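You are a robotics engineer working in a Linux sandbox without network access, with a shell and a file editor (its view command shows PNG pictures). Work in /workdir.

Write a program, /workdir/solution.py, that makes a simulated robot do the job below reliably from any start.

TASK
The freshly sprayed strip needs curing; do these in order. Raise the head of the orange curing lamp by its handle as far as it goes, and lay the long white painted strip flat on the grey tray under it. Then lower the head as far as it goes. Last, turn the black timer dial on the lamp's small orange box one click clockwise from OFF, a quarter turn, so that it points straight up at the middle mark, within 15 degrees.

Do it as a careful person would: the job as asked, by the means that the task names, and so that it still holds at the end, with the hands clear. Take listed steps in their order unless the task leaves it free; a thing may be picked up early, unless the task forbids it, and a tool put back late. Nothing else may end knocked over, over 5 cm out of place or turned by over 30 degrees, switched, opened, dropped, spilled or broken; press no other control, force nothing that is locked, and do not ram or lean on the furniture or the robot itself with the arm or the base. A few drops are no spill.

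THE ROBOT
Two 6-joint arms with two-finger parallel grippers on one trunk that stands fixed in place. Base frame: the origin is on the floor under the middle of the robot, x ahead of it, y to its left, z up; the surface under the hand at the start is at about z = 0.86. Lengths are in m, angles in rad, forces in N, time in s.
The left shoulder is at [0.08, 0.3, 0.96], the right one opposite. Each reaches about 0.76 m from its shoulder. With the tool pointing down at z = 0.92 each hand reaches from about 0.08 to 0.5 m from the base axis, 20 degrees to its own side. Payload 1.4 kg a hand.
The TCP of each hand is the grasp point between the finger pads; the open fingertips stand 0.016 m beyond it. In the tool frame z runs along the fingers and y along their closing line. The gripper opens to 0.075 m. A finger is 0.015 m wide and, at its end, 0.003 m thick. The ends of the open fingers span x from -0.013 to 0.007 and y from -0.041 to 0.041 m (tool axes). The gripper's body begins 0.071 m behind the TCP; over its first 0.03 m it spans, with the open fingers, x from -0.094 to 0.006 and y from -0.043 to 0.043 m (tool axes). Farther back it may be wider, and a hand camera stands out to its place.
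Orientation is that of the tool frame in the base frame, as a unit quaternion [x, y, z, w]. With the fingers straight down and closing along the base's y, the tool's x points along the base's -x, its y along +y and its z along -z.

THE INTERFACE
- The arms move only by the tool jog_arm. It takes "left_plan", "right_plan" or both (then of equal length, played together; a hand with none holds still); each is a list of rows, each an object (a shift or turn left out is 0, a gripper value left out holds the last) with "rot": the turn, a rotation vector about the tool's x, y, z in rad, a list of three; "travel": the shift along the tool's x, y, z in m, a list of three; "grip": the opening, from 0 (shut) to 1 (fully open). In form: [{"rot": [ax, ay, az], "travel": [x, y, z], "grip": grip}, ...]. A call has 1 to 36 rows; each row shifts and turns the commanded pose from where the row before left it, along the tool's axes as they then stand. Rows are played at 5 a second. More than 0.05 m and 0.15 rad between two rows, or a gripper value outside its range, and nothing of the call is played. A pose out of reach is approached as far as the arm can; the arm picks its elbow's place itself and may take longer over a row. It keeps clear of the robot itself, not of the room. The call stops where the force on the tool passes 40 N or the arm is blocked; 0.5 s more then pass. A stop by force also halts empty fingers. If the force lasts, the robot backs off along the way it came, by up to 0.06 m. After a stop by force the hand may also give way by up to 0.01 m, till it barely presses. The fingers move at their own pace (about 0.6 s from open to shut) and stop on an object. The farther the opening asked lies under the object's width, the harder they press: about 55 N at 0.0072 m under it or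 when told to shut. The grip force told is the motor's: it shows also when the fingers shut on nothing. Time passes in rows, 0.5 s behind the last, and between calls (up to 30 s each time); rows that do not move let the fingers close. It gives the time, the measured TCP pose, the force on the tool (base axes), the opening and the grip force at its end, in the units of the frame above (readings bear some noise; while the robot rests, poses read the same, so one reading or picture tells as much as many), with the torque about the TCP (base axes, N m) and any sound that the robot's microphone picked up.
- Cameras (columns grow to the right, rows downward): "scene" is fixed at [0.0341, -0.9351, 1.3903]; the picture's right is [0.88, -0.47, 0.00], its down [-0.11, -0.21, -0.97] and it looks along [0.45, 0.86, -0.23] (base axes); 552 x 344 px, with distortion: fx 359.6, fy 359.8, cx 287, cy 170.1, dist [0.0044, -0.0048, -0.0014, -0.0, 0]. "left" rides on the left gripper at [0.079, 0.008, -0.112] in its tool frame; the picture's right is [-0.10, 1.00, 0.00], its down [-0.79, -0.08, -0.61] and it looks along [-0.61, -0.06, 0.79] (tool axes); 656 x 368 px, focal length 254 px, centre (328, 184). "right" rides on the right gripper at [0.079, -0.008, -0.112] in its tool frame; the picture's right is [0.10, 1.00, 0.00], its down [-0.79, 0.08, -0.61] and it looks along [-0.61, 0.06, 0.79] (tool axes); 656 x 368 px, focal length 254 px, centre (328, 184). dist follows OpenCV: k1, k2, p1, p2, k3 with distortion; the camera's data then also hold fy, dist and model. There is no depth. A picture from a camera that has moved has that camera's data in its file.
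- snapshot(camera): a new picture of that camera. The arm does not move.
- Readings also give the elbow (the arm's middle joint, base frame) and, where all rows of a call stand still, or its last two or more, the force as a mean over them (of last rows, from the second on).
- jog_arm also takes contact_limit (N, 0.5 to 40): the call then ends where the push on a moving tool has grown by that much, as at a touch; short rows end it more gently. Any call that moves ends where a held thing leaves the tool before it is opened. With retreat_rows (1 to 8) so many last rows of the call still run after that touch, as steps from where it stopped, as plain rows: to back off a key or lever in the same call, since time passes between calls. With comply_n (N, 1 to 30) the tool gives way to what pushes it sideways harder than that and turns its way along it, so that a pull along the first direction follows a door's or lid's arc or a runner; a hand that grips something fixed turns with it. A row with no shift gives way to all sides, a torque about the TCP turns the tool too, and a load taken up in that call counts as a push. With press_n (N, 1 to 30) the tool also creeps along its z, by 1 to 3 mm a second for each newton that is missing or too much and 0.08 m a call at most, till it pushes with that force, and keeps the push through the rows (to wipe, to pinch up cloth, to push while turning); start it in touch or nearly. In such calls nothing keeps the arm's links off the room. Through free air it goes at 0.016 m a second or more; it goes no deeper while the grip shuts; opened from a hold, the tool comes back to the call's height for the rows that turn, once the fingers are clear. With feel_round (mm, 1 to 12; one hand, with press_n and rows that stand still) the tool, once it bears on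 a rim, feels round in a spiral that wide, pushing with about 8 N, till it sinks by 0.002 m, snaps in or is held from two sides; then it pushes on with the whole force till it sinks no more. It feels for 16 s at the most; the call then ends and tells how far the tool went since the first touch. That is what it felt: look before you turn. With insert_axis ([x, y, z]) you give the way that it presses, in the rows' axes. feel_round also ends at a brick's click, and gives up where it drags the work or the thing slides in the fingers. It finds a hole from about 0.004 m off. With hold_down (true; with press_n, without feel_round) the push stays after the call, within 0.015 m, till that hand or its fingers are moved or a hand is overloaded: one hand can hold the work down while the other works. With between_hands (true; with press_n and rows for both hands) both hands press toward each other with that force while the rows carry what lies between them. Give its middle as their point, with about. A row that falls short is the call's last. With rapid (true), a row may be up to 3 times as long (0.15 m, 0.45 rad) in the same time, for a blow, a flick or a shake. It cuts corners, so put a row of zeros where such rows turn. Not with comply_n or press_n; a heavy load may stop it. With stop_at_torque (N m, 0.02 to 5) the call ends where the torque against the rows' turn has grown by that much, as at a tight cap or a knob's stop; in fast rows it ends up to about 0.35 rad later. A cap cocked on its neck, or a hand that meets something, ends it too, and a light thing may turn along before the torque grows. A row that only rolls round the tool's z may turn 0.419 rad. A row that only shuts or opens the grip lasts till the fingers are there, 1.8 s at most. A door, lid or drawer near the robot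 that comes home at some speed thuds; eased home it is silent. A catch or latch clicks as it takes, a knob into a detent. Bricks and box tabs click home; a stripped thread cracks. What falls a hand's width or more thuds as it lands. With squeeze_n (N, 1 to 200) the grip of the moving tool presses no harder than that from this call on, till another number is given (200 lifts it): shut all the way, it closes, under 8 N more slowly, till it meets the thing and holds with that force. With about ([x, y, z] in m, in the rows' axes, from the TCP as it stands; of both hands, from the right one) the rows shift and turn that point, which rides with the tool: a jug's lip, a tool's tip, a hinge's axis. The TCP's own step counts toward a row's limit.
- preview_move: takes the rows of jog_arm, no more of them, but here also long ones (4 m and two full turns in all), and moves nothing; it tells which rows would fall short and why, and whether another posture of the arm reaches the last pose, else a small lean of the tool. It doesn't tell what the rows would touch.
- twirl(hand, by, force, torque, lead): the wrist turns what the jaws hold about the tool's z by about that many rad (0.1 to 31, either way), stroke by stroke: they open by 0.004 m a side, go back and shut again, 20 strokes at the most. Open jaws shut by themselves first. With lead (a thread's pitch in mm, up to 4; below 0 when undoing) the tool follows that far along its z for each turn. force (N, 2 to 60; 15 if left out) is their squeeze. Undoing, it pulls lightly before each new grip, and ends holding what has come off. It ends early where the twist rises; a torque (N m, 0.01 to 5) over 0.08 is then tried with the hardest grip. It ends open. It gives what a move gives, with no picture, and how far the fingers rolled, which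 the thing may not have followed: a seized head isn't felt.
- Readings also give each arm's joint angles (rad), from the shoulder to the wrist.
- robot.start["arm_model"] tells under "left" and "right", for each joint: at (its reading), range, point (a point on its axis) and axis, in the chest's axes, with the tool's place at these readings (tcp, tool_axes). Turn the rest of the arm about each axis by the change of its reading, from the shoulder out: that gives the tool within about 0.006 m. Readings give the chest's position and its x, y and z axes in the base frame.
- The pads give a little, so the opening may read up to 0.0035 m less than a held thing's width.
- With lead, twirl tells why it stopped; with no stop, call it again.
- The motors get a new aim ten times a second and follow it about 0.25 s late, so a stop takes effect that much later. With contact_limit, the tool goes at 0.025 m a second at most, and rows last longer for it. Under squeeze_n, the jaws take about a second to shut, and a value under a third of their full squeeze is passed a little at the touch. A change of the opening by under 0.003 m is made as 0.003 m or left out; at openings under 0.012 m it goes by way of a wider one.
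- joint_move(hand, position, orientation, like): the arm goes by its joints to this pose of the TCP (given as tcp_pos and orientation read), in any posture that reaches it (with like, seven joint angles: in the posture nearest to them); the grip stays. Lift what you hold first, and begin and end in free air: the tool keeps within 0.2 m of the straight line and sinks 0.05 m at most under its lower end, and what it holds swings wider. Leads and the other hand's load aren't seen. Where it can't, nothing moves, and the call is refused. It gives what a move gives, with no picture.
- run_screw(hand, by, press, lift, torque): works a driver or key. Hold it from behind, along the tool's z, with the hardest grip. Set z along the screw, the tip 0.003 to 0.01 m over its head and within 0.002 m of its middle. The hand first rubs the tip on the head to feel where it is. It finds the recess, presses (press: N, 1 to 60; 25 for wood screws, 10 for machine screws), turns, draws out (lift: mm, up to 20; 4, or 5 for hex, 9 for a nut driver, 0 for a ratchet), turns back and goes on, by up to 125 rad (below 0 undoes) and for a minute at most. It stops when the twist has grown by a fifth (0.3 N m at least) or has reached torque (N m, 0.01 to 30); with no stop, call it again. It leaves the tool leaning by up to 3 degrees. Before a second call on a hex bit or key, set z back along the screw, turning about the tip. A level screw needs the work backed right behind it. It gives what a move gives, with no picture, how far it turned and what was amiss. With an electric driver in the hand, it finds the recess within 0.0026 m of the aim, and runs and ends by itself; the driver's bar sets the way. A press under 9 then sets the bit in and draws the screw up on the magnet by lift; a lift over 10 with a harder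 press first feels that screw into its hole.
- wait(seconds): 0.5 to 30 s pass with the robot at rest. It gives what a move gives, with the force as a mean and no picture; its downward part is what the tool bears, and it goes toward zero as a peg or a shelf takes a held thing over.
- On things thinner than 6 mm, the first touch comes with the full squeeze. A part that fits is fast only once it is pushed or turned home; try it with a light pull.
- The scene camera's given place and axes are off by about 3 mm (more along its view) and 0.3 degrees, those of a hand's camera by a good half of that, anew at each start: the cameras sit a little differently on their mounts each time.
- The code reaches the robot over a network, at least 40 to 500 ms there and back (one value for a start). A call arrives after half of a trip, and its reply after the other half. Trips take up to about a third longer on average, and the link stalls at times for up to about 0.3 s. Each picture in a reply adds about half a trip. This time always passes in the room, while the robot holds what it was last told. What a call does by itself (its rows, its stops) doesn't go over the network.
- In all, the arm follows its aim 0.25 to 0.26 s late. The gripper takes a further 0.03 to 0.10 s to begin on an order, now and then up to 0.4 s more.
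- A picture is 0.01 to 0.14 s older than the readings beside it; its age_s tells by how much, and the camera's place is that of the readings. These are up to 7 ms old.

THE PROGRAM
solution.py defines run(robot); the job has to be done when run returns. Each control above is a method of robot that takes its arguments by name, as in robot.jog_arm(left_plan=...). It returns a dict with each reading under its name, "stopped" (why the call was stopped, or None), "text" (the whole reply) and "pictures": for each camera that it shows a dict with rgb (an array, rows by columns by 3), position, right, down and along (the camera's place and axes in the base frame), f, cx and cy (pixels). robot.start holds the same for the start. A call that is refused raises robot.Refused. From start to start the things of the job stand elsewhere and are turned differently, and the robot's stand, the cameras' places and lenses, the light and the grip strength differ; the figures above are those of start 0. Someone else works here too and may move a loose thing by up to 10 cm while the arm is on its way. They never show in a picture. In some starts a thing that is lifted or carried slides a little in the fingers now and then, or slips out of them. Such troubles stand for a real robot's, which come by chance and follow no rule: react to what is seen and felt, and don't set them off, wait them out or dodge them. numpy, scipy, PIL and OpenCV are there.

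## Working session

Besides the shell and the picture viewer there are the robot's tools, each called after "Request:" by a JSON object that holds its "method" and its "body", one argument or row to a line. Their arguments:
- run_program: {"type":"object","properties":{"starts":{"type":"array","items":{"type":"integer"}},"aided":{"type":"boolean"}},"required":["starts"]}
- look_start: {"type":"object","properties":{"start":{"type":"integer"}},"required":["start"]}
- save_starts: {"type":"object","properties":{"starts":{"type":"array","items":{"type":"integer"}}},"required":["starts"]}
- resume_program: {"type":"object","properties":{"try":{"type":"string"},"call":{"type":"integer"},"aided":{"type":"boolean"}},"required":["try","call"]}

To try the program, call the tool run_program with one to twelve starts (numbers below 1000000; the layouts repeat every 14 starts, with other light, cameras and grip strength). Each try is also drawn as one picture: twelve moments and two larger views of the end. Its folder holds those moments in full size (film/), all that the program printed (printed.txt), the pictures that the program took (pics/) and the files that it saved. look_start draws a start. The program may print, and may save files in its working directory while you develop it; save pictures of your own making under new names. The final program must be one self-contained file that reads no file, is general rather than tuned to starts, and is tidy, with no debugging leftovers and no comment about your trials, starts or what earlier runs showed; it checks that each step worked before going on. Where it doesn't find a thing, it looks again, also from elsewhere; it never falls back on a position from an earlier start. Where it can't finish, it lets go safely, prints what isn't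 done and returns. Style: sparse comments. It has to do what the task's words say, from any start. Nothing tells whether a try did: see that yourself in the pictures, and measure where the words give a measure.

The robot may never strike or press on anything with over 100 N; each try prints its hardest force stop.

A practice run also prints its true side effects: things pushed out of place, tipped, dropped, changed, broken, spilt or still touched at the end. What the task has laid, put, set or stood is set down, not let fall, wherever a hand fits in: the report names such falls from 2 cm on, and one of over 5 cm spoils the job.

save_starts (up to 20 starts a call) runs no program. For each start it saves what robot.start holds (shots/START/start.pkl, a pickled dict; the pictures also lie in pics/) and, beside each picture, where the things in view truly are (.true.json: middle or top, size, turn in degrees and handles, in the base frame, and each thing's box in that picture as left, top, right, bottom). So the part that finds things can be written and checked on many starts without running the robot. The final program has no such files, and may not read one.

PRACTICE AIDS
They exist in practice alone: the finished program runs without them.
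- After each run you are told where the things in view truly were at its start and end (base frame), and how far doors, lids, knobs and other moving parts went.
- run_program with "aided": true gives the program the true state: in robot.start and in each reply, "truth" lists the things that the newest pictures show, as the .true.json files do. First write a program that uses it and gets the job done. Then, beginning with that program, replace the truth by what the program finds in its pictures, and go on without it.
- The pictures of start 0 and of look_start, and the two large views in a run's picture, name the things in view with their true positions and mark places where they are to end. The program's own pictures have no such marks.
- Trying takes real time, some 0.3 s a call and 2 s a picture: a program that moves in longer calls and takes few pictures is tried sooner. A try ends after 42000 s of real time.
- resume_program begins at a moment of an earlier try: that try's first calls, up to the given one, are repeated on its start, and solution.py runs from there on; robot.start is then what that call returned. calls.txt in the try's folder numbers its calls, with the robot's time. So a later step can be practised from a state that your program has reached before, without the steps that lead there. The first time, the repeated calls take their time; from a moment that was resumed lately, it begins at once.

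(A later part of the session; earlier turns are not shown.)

View /workdir/m_scene.png

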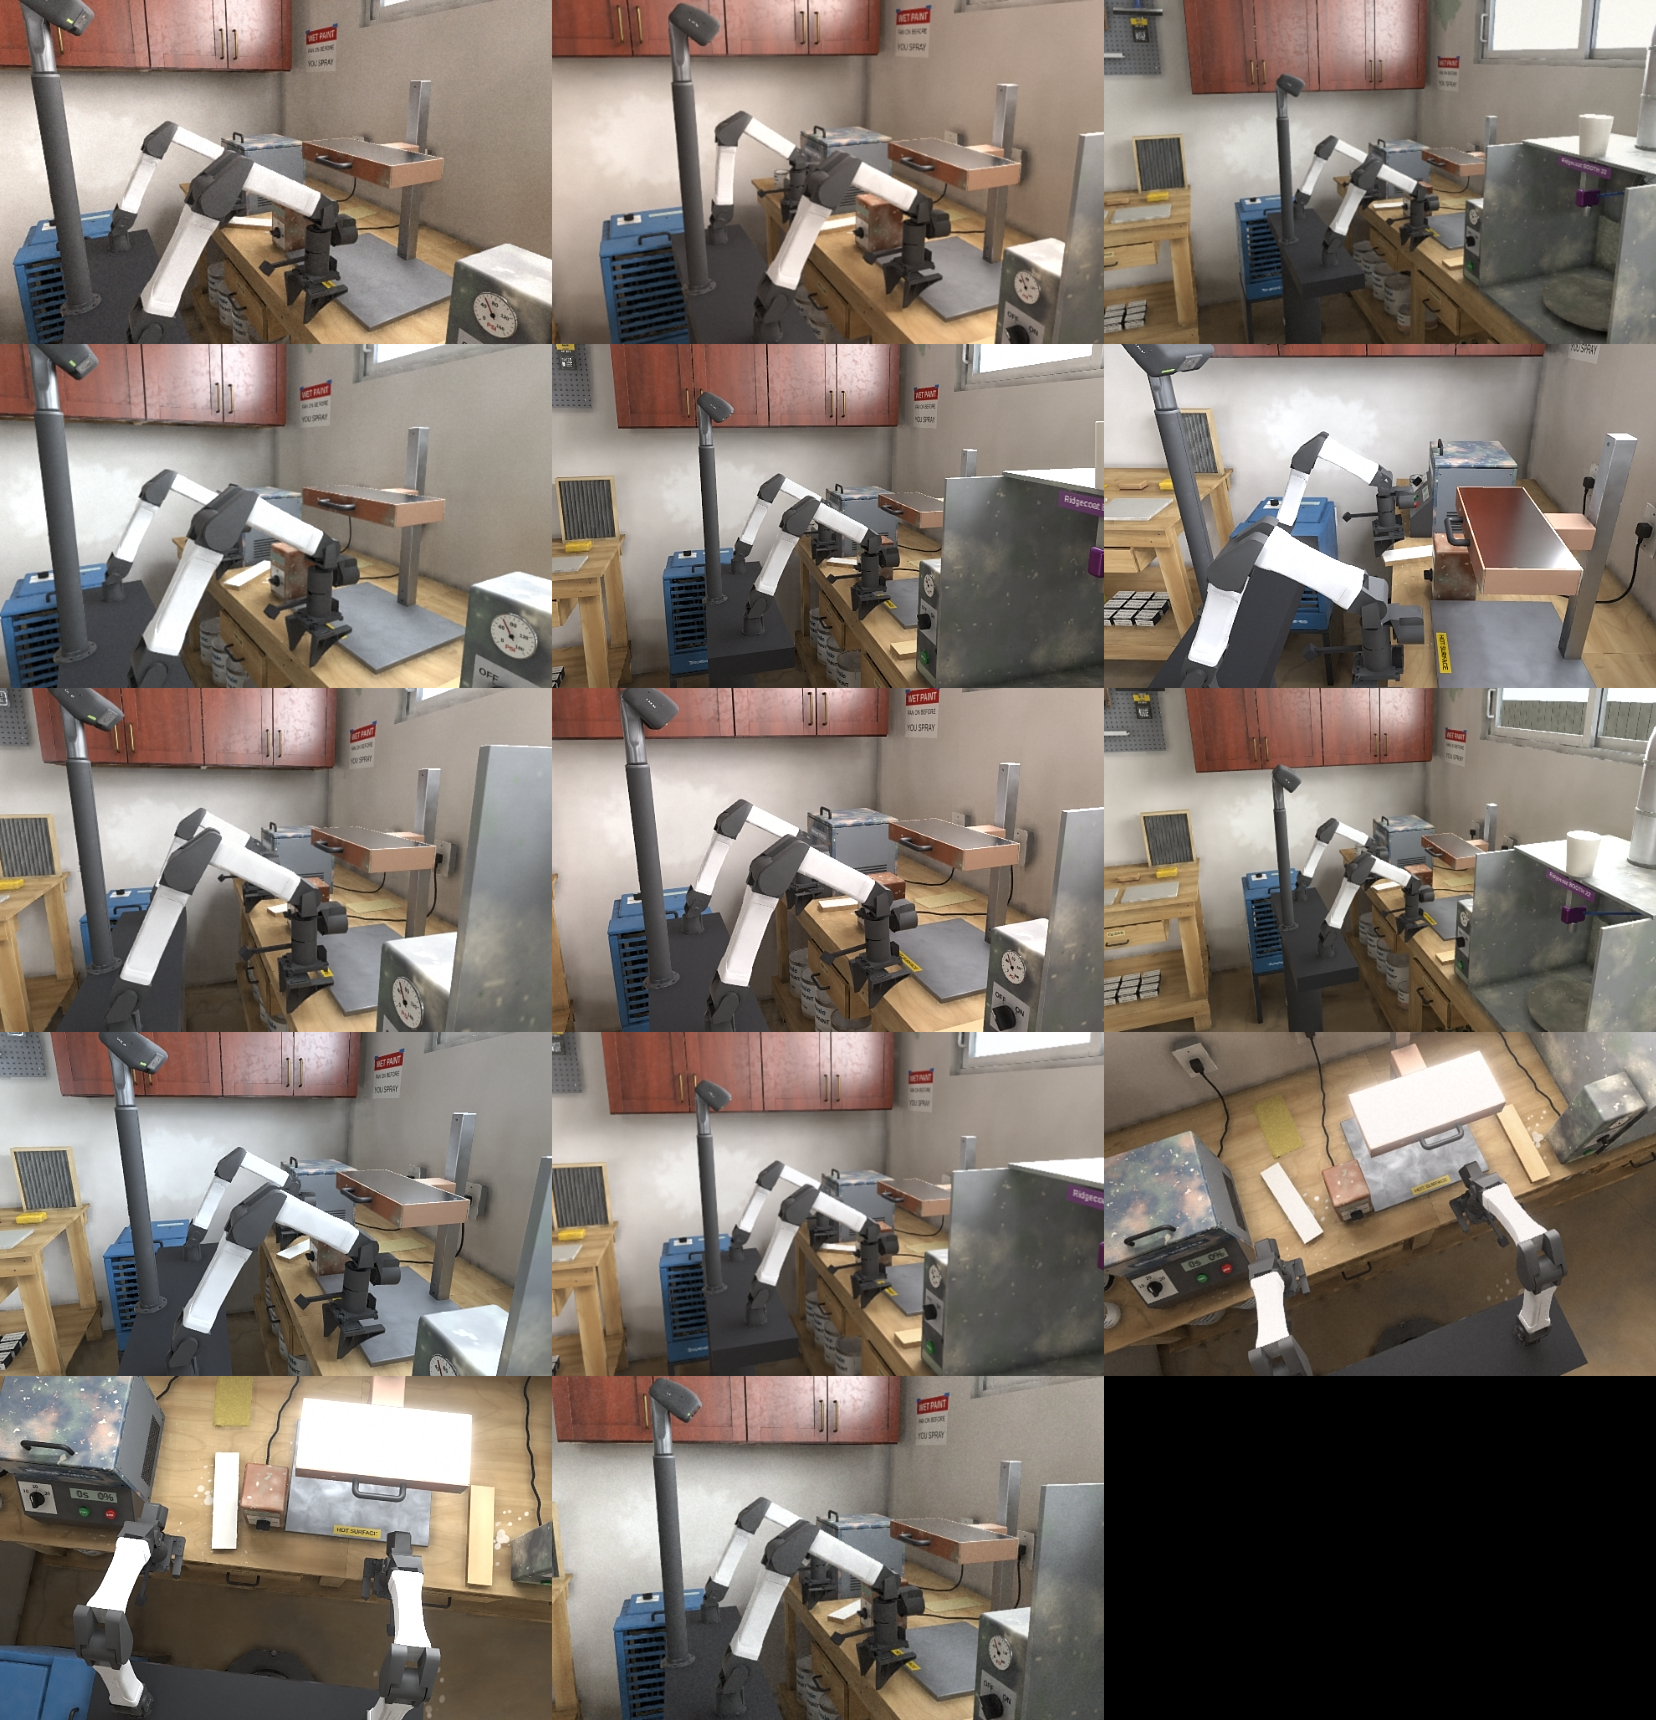

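```bash
cd /workdir; python3 -c "
from PIL import Image
W=Image.new('RGB',(1104+552,688*2))
W=Image.new('RGB',(1656,1032*2))
for i,s in enumerate([12,5]):
    W.paste(Image.open(f'/workdir/shots/{s}/pics/000_scene.png').resize((1656,1032),Image.LANCZOS),(0,i*1032))
W.save('/workdir/m2.png')
W=Image.new('RGB',(656*3,368*5))
for s in range(14):
    W.paste(Image.open(f'/workdir/shots/{s}/pics/000_left.png'),((s%3)*656,(s//3)*368))
W.save('/workdir/m_left.png')
"
```

```text
(no output)
```

View /workdir/m2.png

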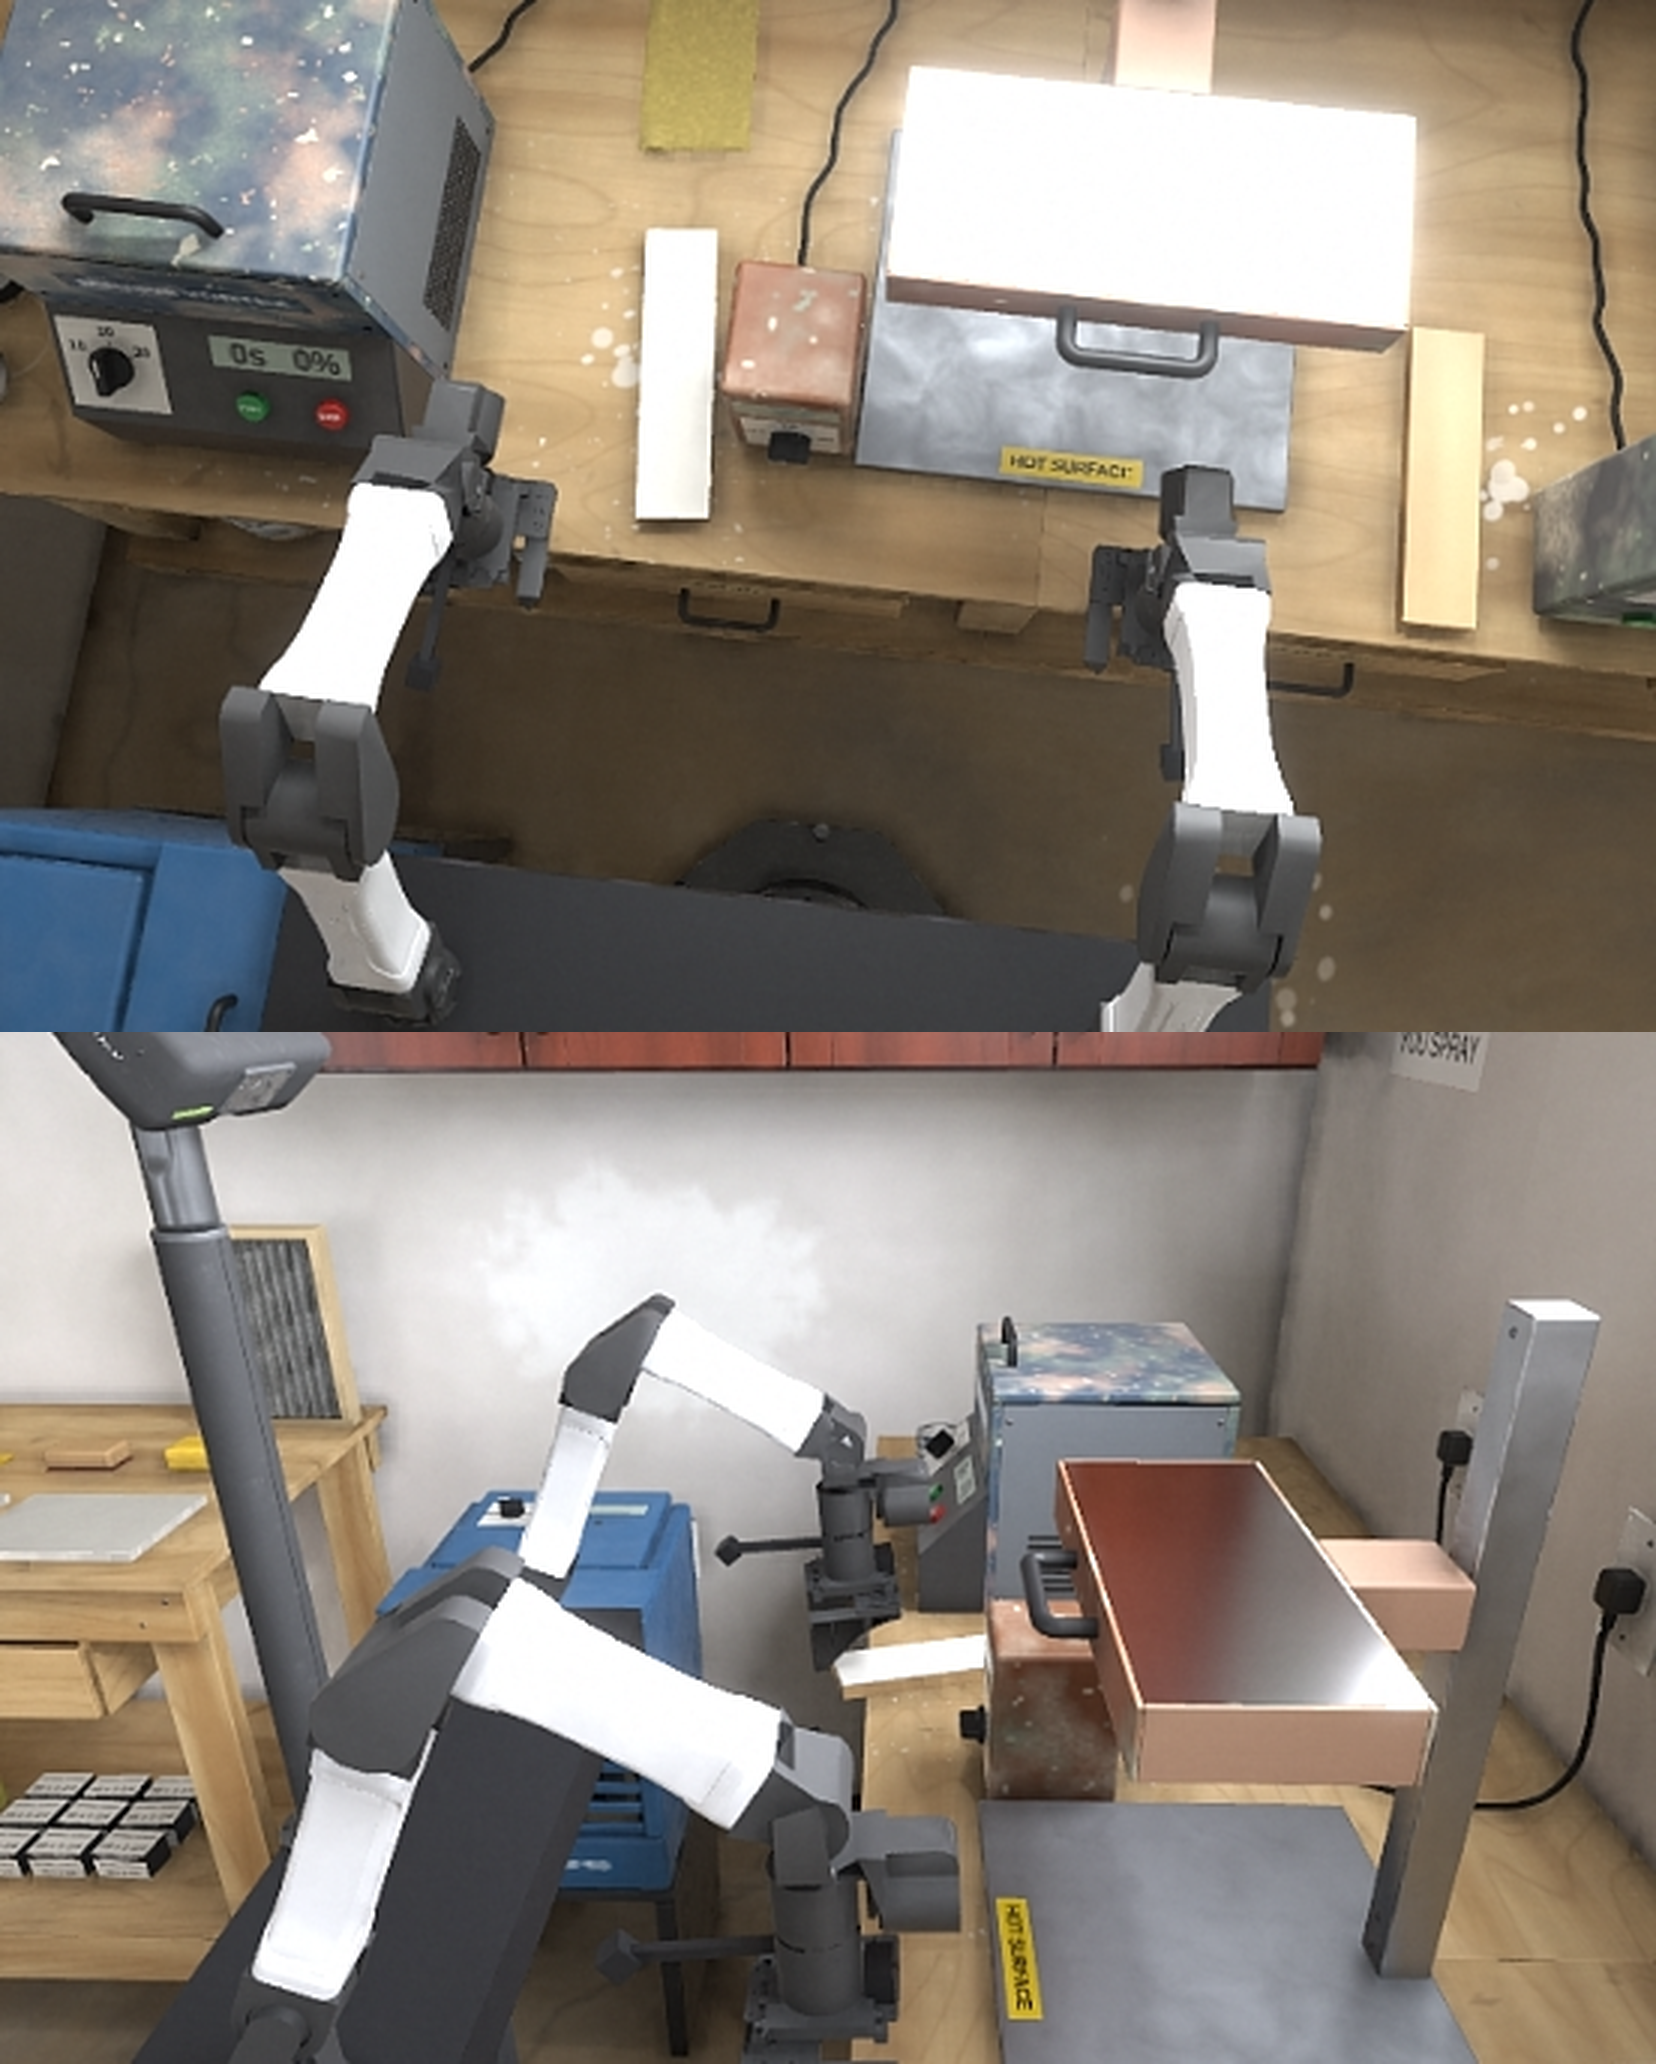

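View /workdir/m_left.png

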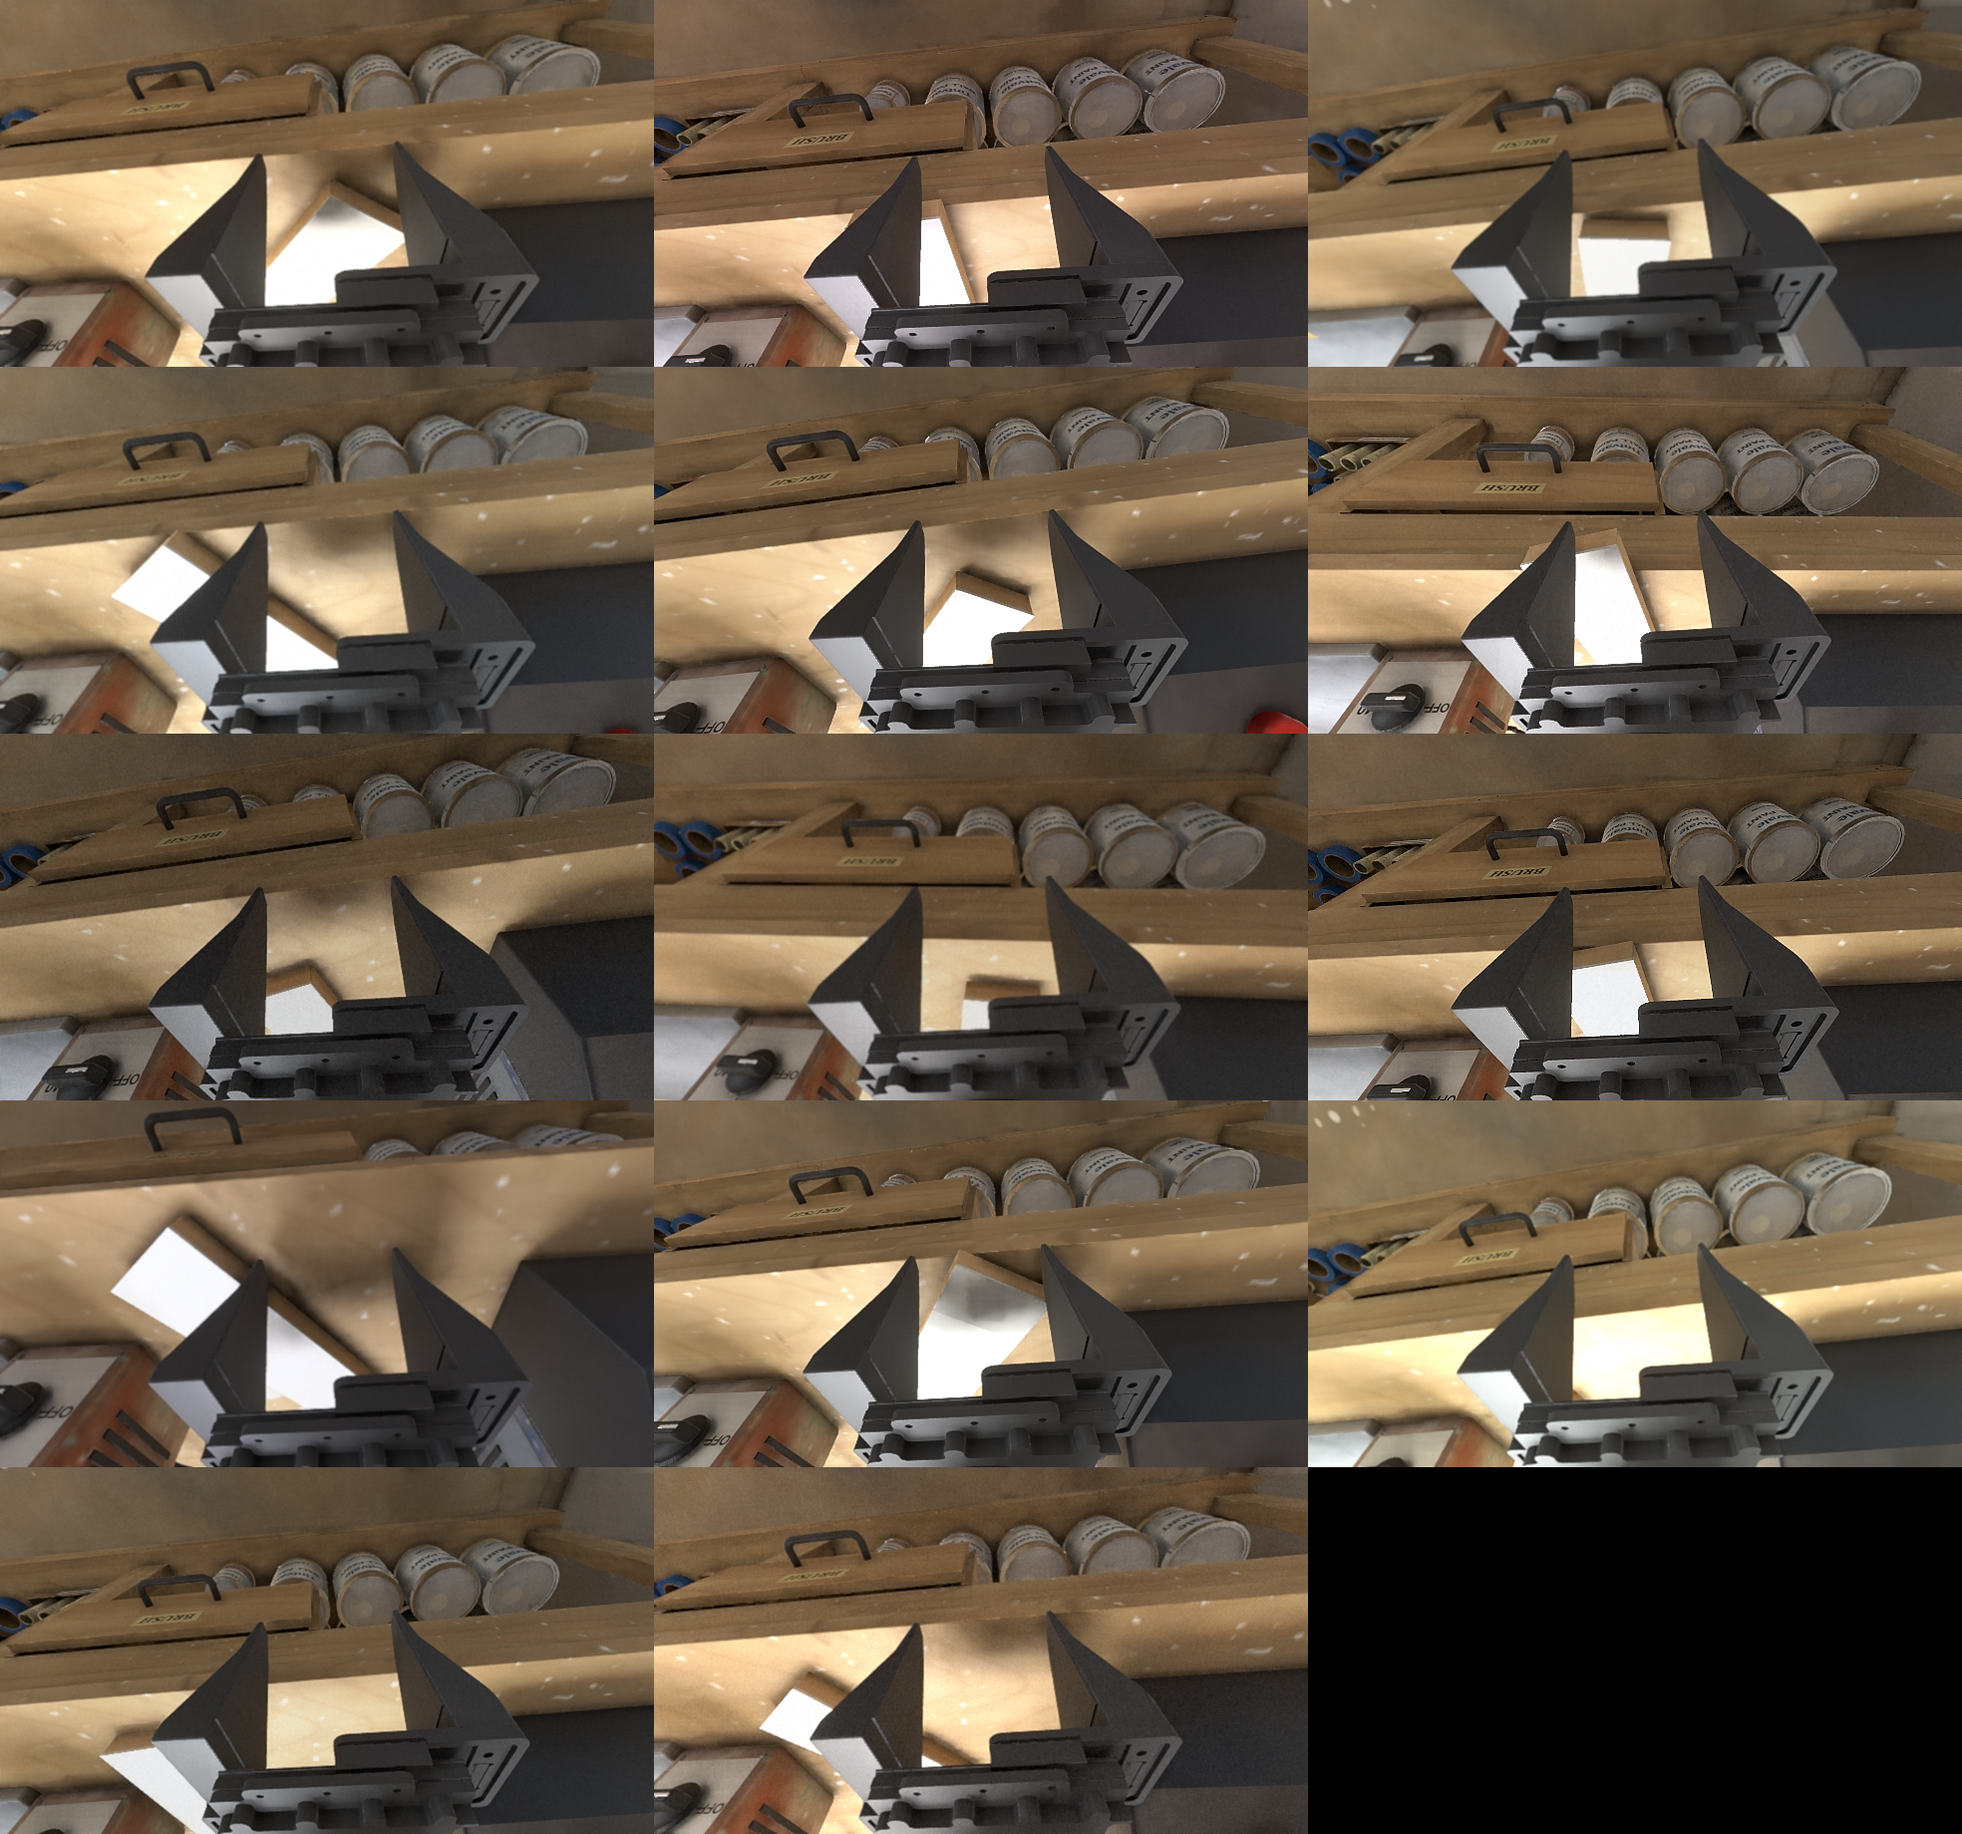

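```bash
mkdir -p /workdir/dev && cd /workdir/dev && cat > kin.py <<'EOF'
import numpy as np, pickle
from scipy.spatial.transform import Rotation as Rot
def rv(v): 
    v=np.asarray(v,float); a=np.linalg.norm(v)
    if a<1e-12: return np.eye(3)
    k=v/a; K=np.array([[0,-k[2],k[1]],[k[2],0,-k[0]],[-k[1],k[0],0]])
    return np.eye(3)+np.sin(a)*K+(1-np.cos(a))*K@K
def logR(R): return Rot.from_matrix(R).as_rotvec()
class Kin:
    def __init__(s,start,side):
        m=start['arm_model'][side]; idx=[i for i in range(7) if np.linalg.norm(m['axis'][i])>.5]
        s.idx=idx
        c=np.array(start['chest position']); 
        s.at=np.array(m['at'])[idx]; s.rng=np.array(m['range'])[idx]
        s.pt=np.array(m['point'])[idx]+c; s.ax=np.array(m['axis'])[idx]; s.ax/=np.linalg.norm(s.ax,axis=1)[:,None]
        s.tcp=np.array(m['tcp'])+c; s.R0=Rot.from_matrix(np.array(m['tool_axes']).T).as_matrix()
    def fk(s,q,full=False):
        R=np.eye(3); t=np.zeros(3); P=[];A=[]
        for i in range(6):
            P.append(R@s.pt[i]+t); A.append(R@s.ax[i])
            Ri=rv(s.ax[i]*(q[i]-s.at[i]))
            t=R@(s.pt[i]-Ri@s.pt[i])+t; R=R@Ri
        p=R@s.tcp+t; Rt=R@s.R0
        return (p,Rt,np.array(P),np.array(A)) if full else (p,Rt)
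    def ik(s,p,R,q0=None,margin=0.05,it=60):
        q=(s.at if q0 is None else np.array(q0)).copy()
        lo=s.rng[:,0]+margin; hi=s.rng[:,1]-margin
        lo[2]=max(lo[2],0.45)
        for k in range(it):
            pp,RR,P,A=s.fk(q,True)
            e=np.r_[p-pp,0.2*logR(R@RR.T)]
            if np.linalg.norm(e)<1e-4: break
            J=np.vstack([np.cross(A,pp-P).T,0.2*A.T])
            dq=J.T@np.linalg.solve(J@J.T+1e-4*np.eye(6),e)
            dq*=min(1,0.4/np.abs(dq).max())
            q=np.clip(q+dq,lo,hi)
        return q,np.linalg.norm(e)
def tool(yaw,tilt,roll=0):
    D=np.diag([-1.,1,-1])
    return rv([0,0,np.radians(yaw)])@rv([0,-np.radians(tilt),0])@D@rv([0,0,np.radians(roll)])
if __name__=='__main__':
    st=pickle.load(open('../shots/0/start.pkl','rb'))
    L=Kin(st,'left');Rr=Kin(st,'right')
    np.set_printoptions(precision=2,suppress=True)
    for q4 in [0.035,0.2,0.3,0.45,0.6,1.0]:
        q=Rr.at.copy(); q[2]=q4; p,R,P,A=Rr.fk(q,True); print(q4,np.linalg.norm(P[3]-P[1]))
    def maxx(K,y,z,R):
        best=None;q=None;lo=None
        for x in np.arange(0.3,0.85,0.01):
            q,e=K.ik(np.array([x,y,z]),R,q)
            if e<1e-3:
                best=(round(x,2),q.copy())
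                if lo is None: lo=round(x,2)
        return lo,best
    for yaw in [0,45,60,70,80,90,-60,-70,-80,-90]:
        for tilt in [0,15,30,40]:
            print('right',yaw,tilt,maxx(Rr,-0.22,0.89,tool(yaw,tilt)))
EOF
python3 kin.py
```

```text
0.035 0.513527811782989
0.2 0.5161358770958486
0.3 0.516008818608021
0.45 0.5134021793015249
0.6 0.5079105347847187
1.0 0.4794477091414264
right 0 0 (np.float64(0.3), (np.float64(0.5), array([0.16, 0.98, 0.74, 1.42, 1.57, 0.16])))
right 0 15 (np.float64(0.3), (np.float64(0.57), array([0.16, 1.04, 0.61, 1.23, 1.61, 0.15])))
right 0 30 (np.float64(0.3), (np.float64(0.64), array([0.15, 1.1 , 0.55, 0.97, 1.64, 0.13])))
right 0 40 (np.float64(0.3), (np.float64(0.68), array([0.15, 1.09, 0.64, 0.72, 1.66, 0.11])))
right 45 0 (np.float64(0.3), (np.float64(0.51), array([ 0.23,  1.01,  0.69,  1.45,  1.57, -0.56])))
right 45 15 (np.float64(0.3), (np.float64(0.57), array([ 0.16,  1.08,  0.53,  1.32,  1.42, -0.61])))
right 45 30 (np.float64(0.3), (np.float64(0.62), array([ 0.09,  1.06,  0.61,  1.05,  1.25, -0.62])))
right 45 40 (np.float64(0.3), (np.float64(0.66), array([ 0.05,  1.15,  0.5 ,  0.93,  1.13, -0.6 ])))
right 60 0 (np.float64(0.3), (np.float64(0.52), array([ 0.24,  1.03,  0.64,  1.47,  1.57, -0.81])))
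right 60 15 (np.float64(0.3), (np.float64(0.56), array([ 0.16,  1.01,  0.66,  1.3 ,  1.37, -0.87])))
right 60 30 (np.float64(0.3), (np.float64(0.6), array([ 0.08,  1.02,  0.67,  1.13,  1.15, -0.9 ])))
right 60 40 (np.float64(0.3), (np.float64(0.63), array([ 0.03,  1.08,  0.61,  1.03,  0.99, -0.89])))
right 70 0 (np.float64(0.3), (np.float64(0.52), array([ 0.25,  0.98,  0.74,  1.42,  1.57, -0.97])))
right 70 15 (np.float64(0.3), (np.float64(0.56), array([ 0.16,  1.04,  0.6 ,  1.37,  1.34, -1.05])))
right 70 30 (np.float64(0.3), (np.float64(0.59), array([ 0.07,  1.05,  0.61,  1.25,  1.1 , -1.09])))
right 70 40 (np.float64(0.3), (np.float64(0.61), array([ 0.02,  1.09,  0.59,  1.17,  0.93, -1.1 ])))
right 80 0 (np.float64(0.3), (np.float64(0.53), array([ 0.25,  1.  ,  0.69,  1.44,  1.57, -1.14])))
right 80 15 (np.float64(0.3), (np.float64(0.56), array([ 0.16,  1.08,  0.53,  1.45,  1.32, -1.23])))
right 80 30 (np.float64(0.3), (np.float64(0.58), array([ 0.07,  1.11,  0.5 ,  1.4 ,  1.06, -1.29])))
right 80 40 (np.float64(0.3), (np.float64(0.59), array([ 0.02,  1.12,  0.53,  1.34,  0.89, -1.32])))
right 90 0 (np.float64(0.3), (np.float64(0.54), array([ 0.25,  1.03,  0.65,  1.46,  1.57, -1.32])))
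right 90 15 (np.float64(0.3), (np.float64(0.55), array([ 0.16,  1.01,  0.66,  1.43,  1.31, -1.4 ])))
right 90 30 (np.float64(0.3), (np.float64(0.56), array([ 0.07,  1.05,  0.61,  1.44,  1.05, -1.49])))
right 90 40 (np.float64(0.3), (np.float64(0.56), array([ 0.01,  1.05,  0.66,  1.43,  0.87, -1.55])))
right -60 0 (np.float64(0.3), (np.float64(0.53), array([0.09, 1.01, 0.69, 1.45, 1.57, 1.13])))
right -60 15 (np.float64(0.3), (np.float64(0.56), array([0.16, 1.07, 0.54, 1.43, 1.82, 1.2 ])))
right -60 30 (np.float64(0.3), (np.float64(0.58), array([0.23, 1.06, 0.59, 1.33, 2.07, 1.24])))
right -60 40 (np.float64(0.3), (np.float64(0.59), array([0.28, 1.05, 0.66, 1.24, 2.24, 1.26])))
right -70 0 (np.float64(0.3), (np.float64(0.54), array([0.08, 1.03, 0.64, 1.47, 1.57, 1.3 ])))
right -70 15 (np.float64(0.3), (np.float64(0.55), array([0.16, 1.01, 0.67, 1.42, 1.83, 1.38])))
right -70 30 (np.float64(0.3), (np.float64(0.56), array([0.25, 1.02, 0.66, 1.4 , 2.09, 1.45])))
right -70 40 (np.float64(0.3), (np.float64(0.57), array([0.3 , 1.1 , 0.56, 1.44, 2.27, 1.5 ])))
right -80 0 (np.float64(0.3), (np.float64(0.54), array([0.08, 0.97, 0.76, 1.41, 1.57, 1.47])))
right -80 15 (np.float64(0.3), (np.float64(0.54), array([0.17, 0.95, 0.77, 1.42, 1.83, 1.56])))
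right -80 30 (np.float64(0.3), (np.float64(0.54), array([0.26, 0.99, 0.72, 1.48, 2.09, 1.67])))
right -80 40 (np.float64(0.34), (np.float64(0.52), array([0.33, 0.92, 0.9 , 1.45, 2.26, 1.77])))
right -90 0 (np.float64(0.3), (np.float64(0.55), array([0.07, 0.99, 0.73, 1.43, 1.57, 1.64])))
right -90 15 (np.float64(0.3), (np.float64(0.53), array([0.17, 0.91, 0.85, 1.43, 1.83, 1.75])))
right -90 30 (np.float64(0.37), (np.float64(0.5), array([0.28, 0.84, 1.  , 1.46, 2.07, 1.89])))
right -90 40 (None, None)
```

```bash
cd /workdir/dev && cat > lib0.py <<'EOF'
import numpy as np, pickle, time
from scipy.spatial.transform import Rotation as Rot
np.set_printoptions(precision=4,suppress=True,linewidth=160)
def rv(v): return Rot.from_rotvec(np.asarray(v,float)).as_matrix()
def logR(R): return Rot.from_matrix(R).as_rotvec()
def tool(yaw,tilt,roll=0):
    D=np.diag([-1.,1,-1])
    return rv([0,0,np.radians(yaw)])@rv([0,-np.radians(tilt),0])@D@rv([0,0,np.radians(roll)])
LOG=[]
class Arm:
    def __init__(s,robot,side):
        s.r=robot;s.side=side;s.last=robot.start
        s.p,s.R=s.pose()
    def pose(s):
        return np.array(s.last[s.side+'_tcp_pos']),Rot.from_quat(s.last[s.side+'_orientation']).as_matrix()
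    def go(s,p,R=None,grip=None,step=0.03,astep=0.12,hold=0,frm='cmd',**kw):
        p=np.array(p,float); R=s.R if R is None else R
        p0,R0=(s.p,s.R) if frm=='cmd' else s.pose()
        w=logR(R0.T@R); n=max(1,int(np.ceil(max(np.linalg.norm(p-p0)/step,np.linalg.norm(w)/astep))))
        rows=[];Rc=R0
        for i in range(n):
            row={'travel':(Rc.T@(p-p0)/n).tolist(),'rot':(w/n).tolist()}
            if grip is not None: row['grip']=grip
            rows.append(row);Rc=Rc@rv(w/n)
        rows+=[{}]*hold
        for k in range(0,len(rows),36):
            s.last=s.r.jog_arm(**{s.side+'_plan':rows[k:k+36]},**kw)
        s.p,s.R=p,R
        pm,Rm=s.pose()
        print(s.side,'t',s.last['time_s'],'cmd',p,'err mm',(pm-p)*1000,'deg',np.degrees(logR(Rm@R.T)),'F',s.last[s.side+'_contact_force'],'stop',s.last['stopped'],list(s.last.get('pictures',{})))
        LOG.append(dict(side=s.side,p=p,R=R,rep=s.last))
        return s.last
EOF
cat lib0.py > ../solution.py; cat >> ../solution.py <<'EOF'
def run(robot):
    L=Arm(robot,'left');R=Arm(robot,'right')
    LOG.append(dict(side=None,rep=robot.start))
    try:
        r=R.go(R.p+[-0.03,0,0.1]); print(r['text']); print(r.keys())
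        R.go(R.p); R.go(R.p)
        L.go(L.p+[-0.03,0,0.1])
        R.go([0.33,-0.25,1.1],tool(0,30))
        L.go([0.35,0.25,1.1],tool(0,25))
        r=robot.snapshot(camera='scene'); print(r['text'],r.keys()); LOG.append(dict(side=None,rep=r))
        R.go([0.33,-0.2,1.1],tool(20,45))
        R.go([0.36,-0.2,1.2],tool(0,65))
        R.go([0.38,-0.22,1.2],tool(0,90,90))
        R.go([0.38,-0.22,1.2],tool(0,60,0))
        R.go([0.38,-0.22,1.0],tool(0,50,0))
        R.go([0.33,-0.3,1.1],tool(0,30))
        L.go([0.38,0.15,1.1],tool(-25,35))
        L.go([0.38,0.06,1.0],tool(0,50))
        L.go([0.42,0.05,0.96],tool(0,50))
        L.go([0.40,0.05,0.96],tool(0,70,0))
        L.go([0.40,0.05,0.94],tool(0,85,90))
        L.go([0.35,0.25,1.1],tool(0,25))
    finally:
        pickle.dump(LOG,open('log.pkl','wb'))
EOF
```

```text
(no output)
```

Request:
{"method": "run_program", "body": {
  "starts": [0],
  "aided": true
}}

```text
start 0: the program ran to its end; ended at 35 s after 19 calls; force stops 0; side effects: none; picture: runs/002_start0/film.png
truly, at the start (base frame, m): curing lamp head middle [0.679, -0.22, 1.206], slid to 0.055 (shut 0.0, open 0.1); sprayed toe strip middle [0.551, 0.237, 0.869], turned 140.0 degrees; curing tray top [0.64, -0.22, 0.875], turned -90.0 degrees; curing timer middle [0.509, 0.037, 0.92], turned to -0.0 degrees (shut 0.0, open 180.0); bare filler strip middle [0.56, -0.56, 0.869], turned -180.0 degrees; curing lamp middle [0.68, -0.164, 1.127], turned -90.0 degrees; paint mixer middle [0.64, 0.52, 0.995], turned -90.0 degrees; standoff drawer middle [0.573, -0.5, 0.674], slid to 0.0 (shut 0.0, open 0.32); brush drawer middle [0.573, 0.1, 0.674], slid to 0.0 (shut 0.0, open 0.32); paint mixer lid middle [0.678,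 0.52, 1.14], turned to -0.0 degrees (shut 0.0, open 100.0)
truly, at the end (base frame, m): curing lamp head middle [0.679, -0.22, 1.206], slid to 0.055 (shut 0.0, open 0.1); sprayed toe strip middle [0.551, 0.237, 0.869], turned 140.0 degrees; curing tray top [0.64, -0.22, 0.875], turned -90.0 degrees; curing timer middle [0.509, 0.037, 0.92], turned to -0.0 degrees (shut 0.0, open 180.0); mixer start button middle [0.481, 0.5, 0.967], slid to -0.0 (shut 0.0, open 0.004); curing lamp middle [0.68, -0.164, 1.127], turned -90.0 degrees; mix time dial middle [0.492, 0.62, 0.988], turned to 60.0 degrees (shut 0.0, open 120.0); bare filler strip middle [0.56, -0.56, 0.869], turned -180.0 degrees; paint mixer lid middle [0.678, 0.52, 1.14], turned to -0.0 degrees (shut 0.0, open 100.0); paint mixer middle [0.64, 0.52, 0.995], turned -90.0 degrees
truly, parts that move: curing lamp head slides from 0 (shut) to 100 (open) mm: 55 at the start, 55 to 55 on the way, 55 at the end; curing timer turns from 0 (shut) to 180 (open) degrees: -0 at the start, -0 to -0 on the way, -0 at the end; standoff drawer slides from 0 (shut) to 320 (open) mm: 0 at the start, 0 to 0 on the way, 0 at the end; brush drawer slides from 0 (shut) to 320 (open) mm: 0 at the start, 0 to 0 on the way, 0 at the end; paint mixer lid turns from 0 (shut) to 100 (open) degrees: -0 at the start, -0 to -0 on the way, -0 at the end; mix time dial turns from 0 (shut) to 120 (open) degrees: 60 at the start, 60 to 60 on the way, 60 at the end; mixer start button slides from 0 (shut) to 4 (open) mm: -0 at the start, -0 to -0 on the way, -0 at the end
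wrist_torque', 'left_grip_width', 'left_gripper_force', 'left_joint angles', 'left_elbow', 'right_tcp_pos', 'right_orientation', 'right_contact_force', 'right_wrist_torque', 'right_grip_width', 'right_gripper_force', 'right_joint angles', 'right_elbow', "right joints allow a turn about the tool's z of", 'chest position', 'chest axes', 'truth', 'pictures'])
right t 2.3 cmd [ 0.3697 -0.3005  0.9852] err mm [ 0.5  1.4 -5.6] deg [-0.0031  0.8022  0.1138] F [0.6, 0.4, -1.0] stop None []
right t 3.2 cmd [ 0.3697 -0.3005  0.9852] err mm [ 0.6  1.4 -5.6] deg [-0.0031  0.8022  0.1138] F [0.6, -0.7, -1.8] stop None []
left t 4.7 cmd [0.3681 0.3012 0.9864] err mm [ 0.2  0.9 -5.1] deg [-0.1159  0.9168  0.1124] F [-2.3, -0.3, -3.8] stop None []
right t 6.3 cmd [ 0.33 -0.25  1.1 ] err mm [ 0.8 -1.  -3.4] deg [-0.0297  0.5654  0.1107] F [5.6, -0.2, 5.2] stop None []
left t 8.0 cmd [0.35 0.25 1.1 ] err mm [-2.3  0.9 -6.2] deg [-0.2614  1.2109 -0.4103] F [-1.8, 1.1, -4.9] stop None []
taken dict_keys(['stopped', 'text', 'taken', 'truth', 'pictures'])
right t 9.7 cmd [ 0.33 -0.2   1.1 ] err mm [ 0.2 -2.3  0.3] deg [-0.152   0.4854 -0.5782] F [2.2, -0.2, 4.1] stop None []
right t 11.4 cmd [ 0.36 -0.2   1.2 ] err mm [-1.8 -3.1 -3.2] deg [-0.5713  0.5762  0.0437] F [0.5, -1.1, 1.3] stop None []
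right t 14.8 cmd [ 0.38 -0.22  1.2 ] err mm [ 1.  -0.5 -0.4] deg [-0.4009  0.4009  0.2863] F [0.8, -0.4, 3.5] stop None []
right t 18.3 cmd [ 0.38 -0.22  1.2 ] err mm [-1.3  0.6 -0.5] deg [ 0.741  -0.158  -0.3664] F [-1.8, -1.9, -4.5] stop None []
right t 20.4 cmd [ 0.38 -0.22  1.  ] err mm [1.8 0.7 6. ] deg [-0.0898 -0.4144  0.4637] F [2.4, 1.2, 2.9] stop None []
right t 22.1 cmd [ 0.33 -0.3   1.1 ] err mm [-1.8  0.9 -0.1] deg [-0.0297 -0.2689  0.1107] F [-3.8, 1.6, -6.3] stop None []
left t 23.6 cmd [0.38 0.15 1.1 ] err mm [-2.1  5.3  2.6] deg [ 0.0803 -0.1455  0.4667] F [-2.3, 2.6, -1.6] stop None []
left t 25.5 cmd [0.38 0.06 1.  ] err mm [-0.8  0.8  2.1] deg [-0.4153  0.0977 -0.1936] F [-2.3, 3.2, -1.1] stop None []
left t 26.5 cmd [0.42 0.05 0.96] err mm [-2.3  2.9  5.7] deg [-0.4569 -0.3107  0.1663] F [-2.9, 0.6, 1.3] stop None []
left t 27.8 cmd [0.4  0.05 0.96] err mm [ 1.1 -0.1 -3.3] deg [-0.0281  0.9358 -0.1596] F [3.0, -3.8, 0.9] stop None []
left t 31.3 cmd [0.4  0.05 0.94] err mm [0.9 0.9 3.8] deg [-0.6119 -0.2448  0.428 ] F [-0.9, 0.2, 2.7] stop None []
left t 35.2 cmd [0.35 0.25 1.1 ] err mm [-3.  -0.4  0. ] deg [ 0.211  -0.2937 -0.4226] F [-3.6, 0.2, -6.2] stop None []
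```

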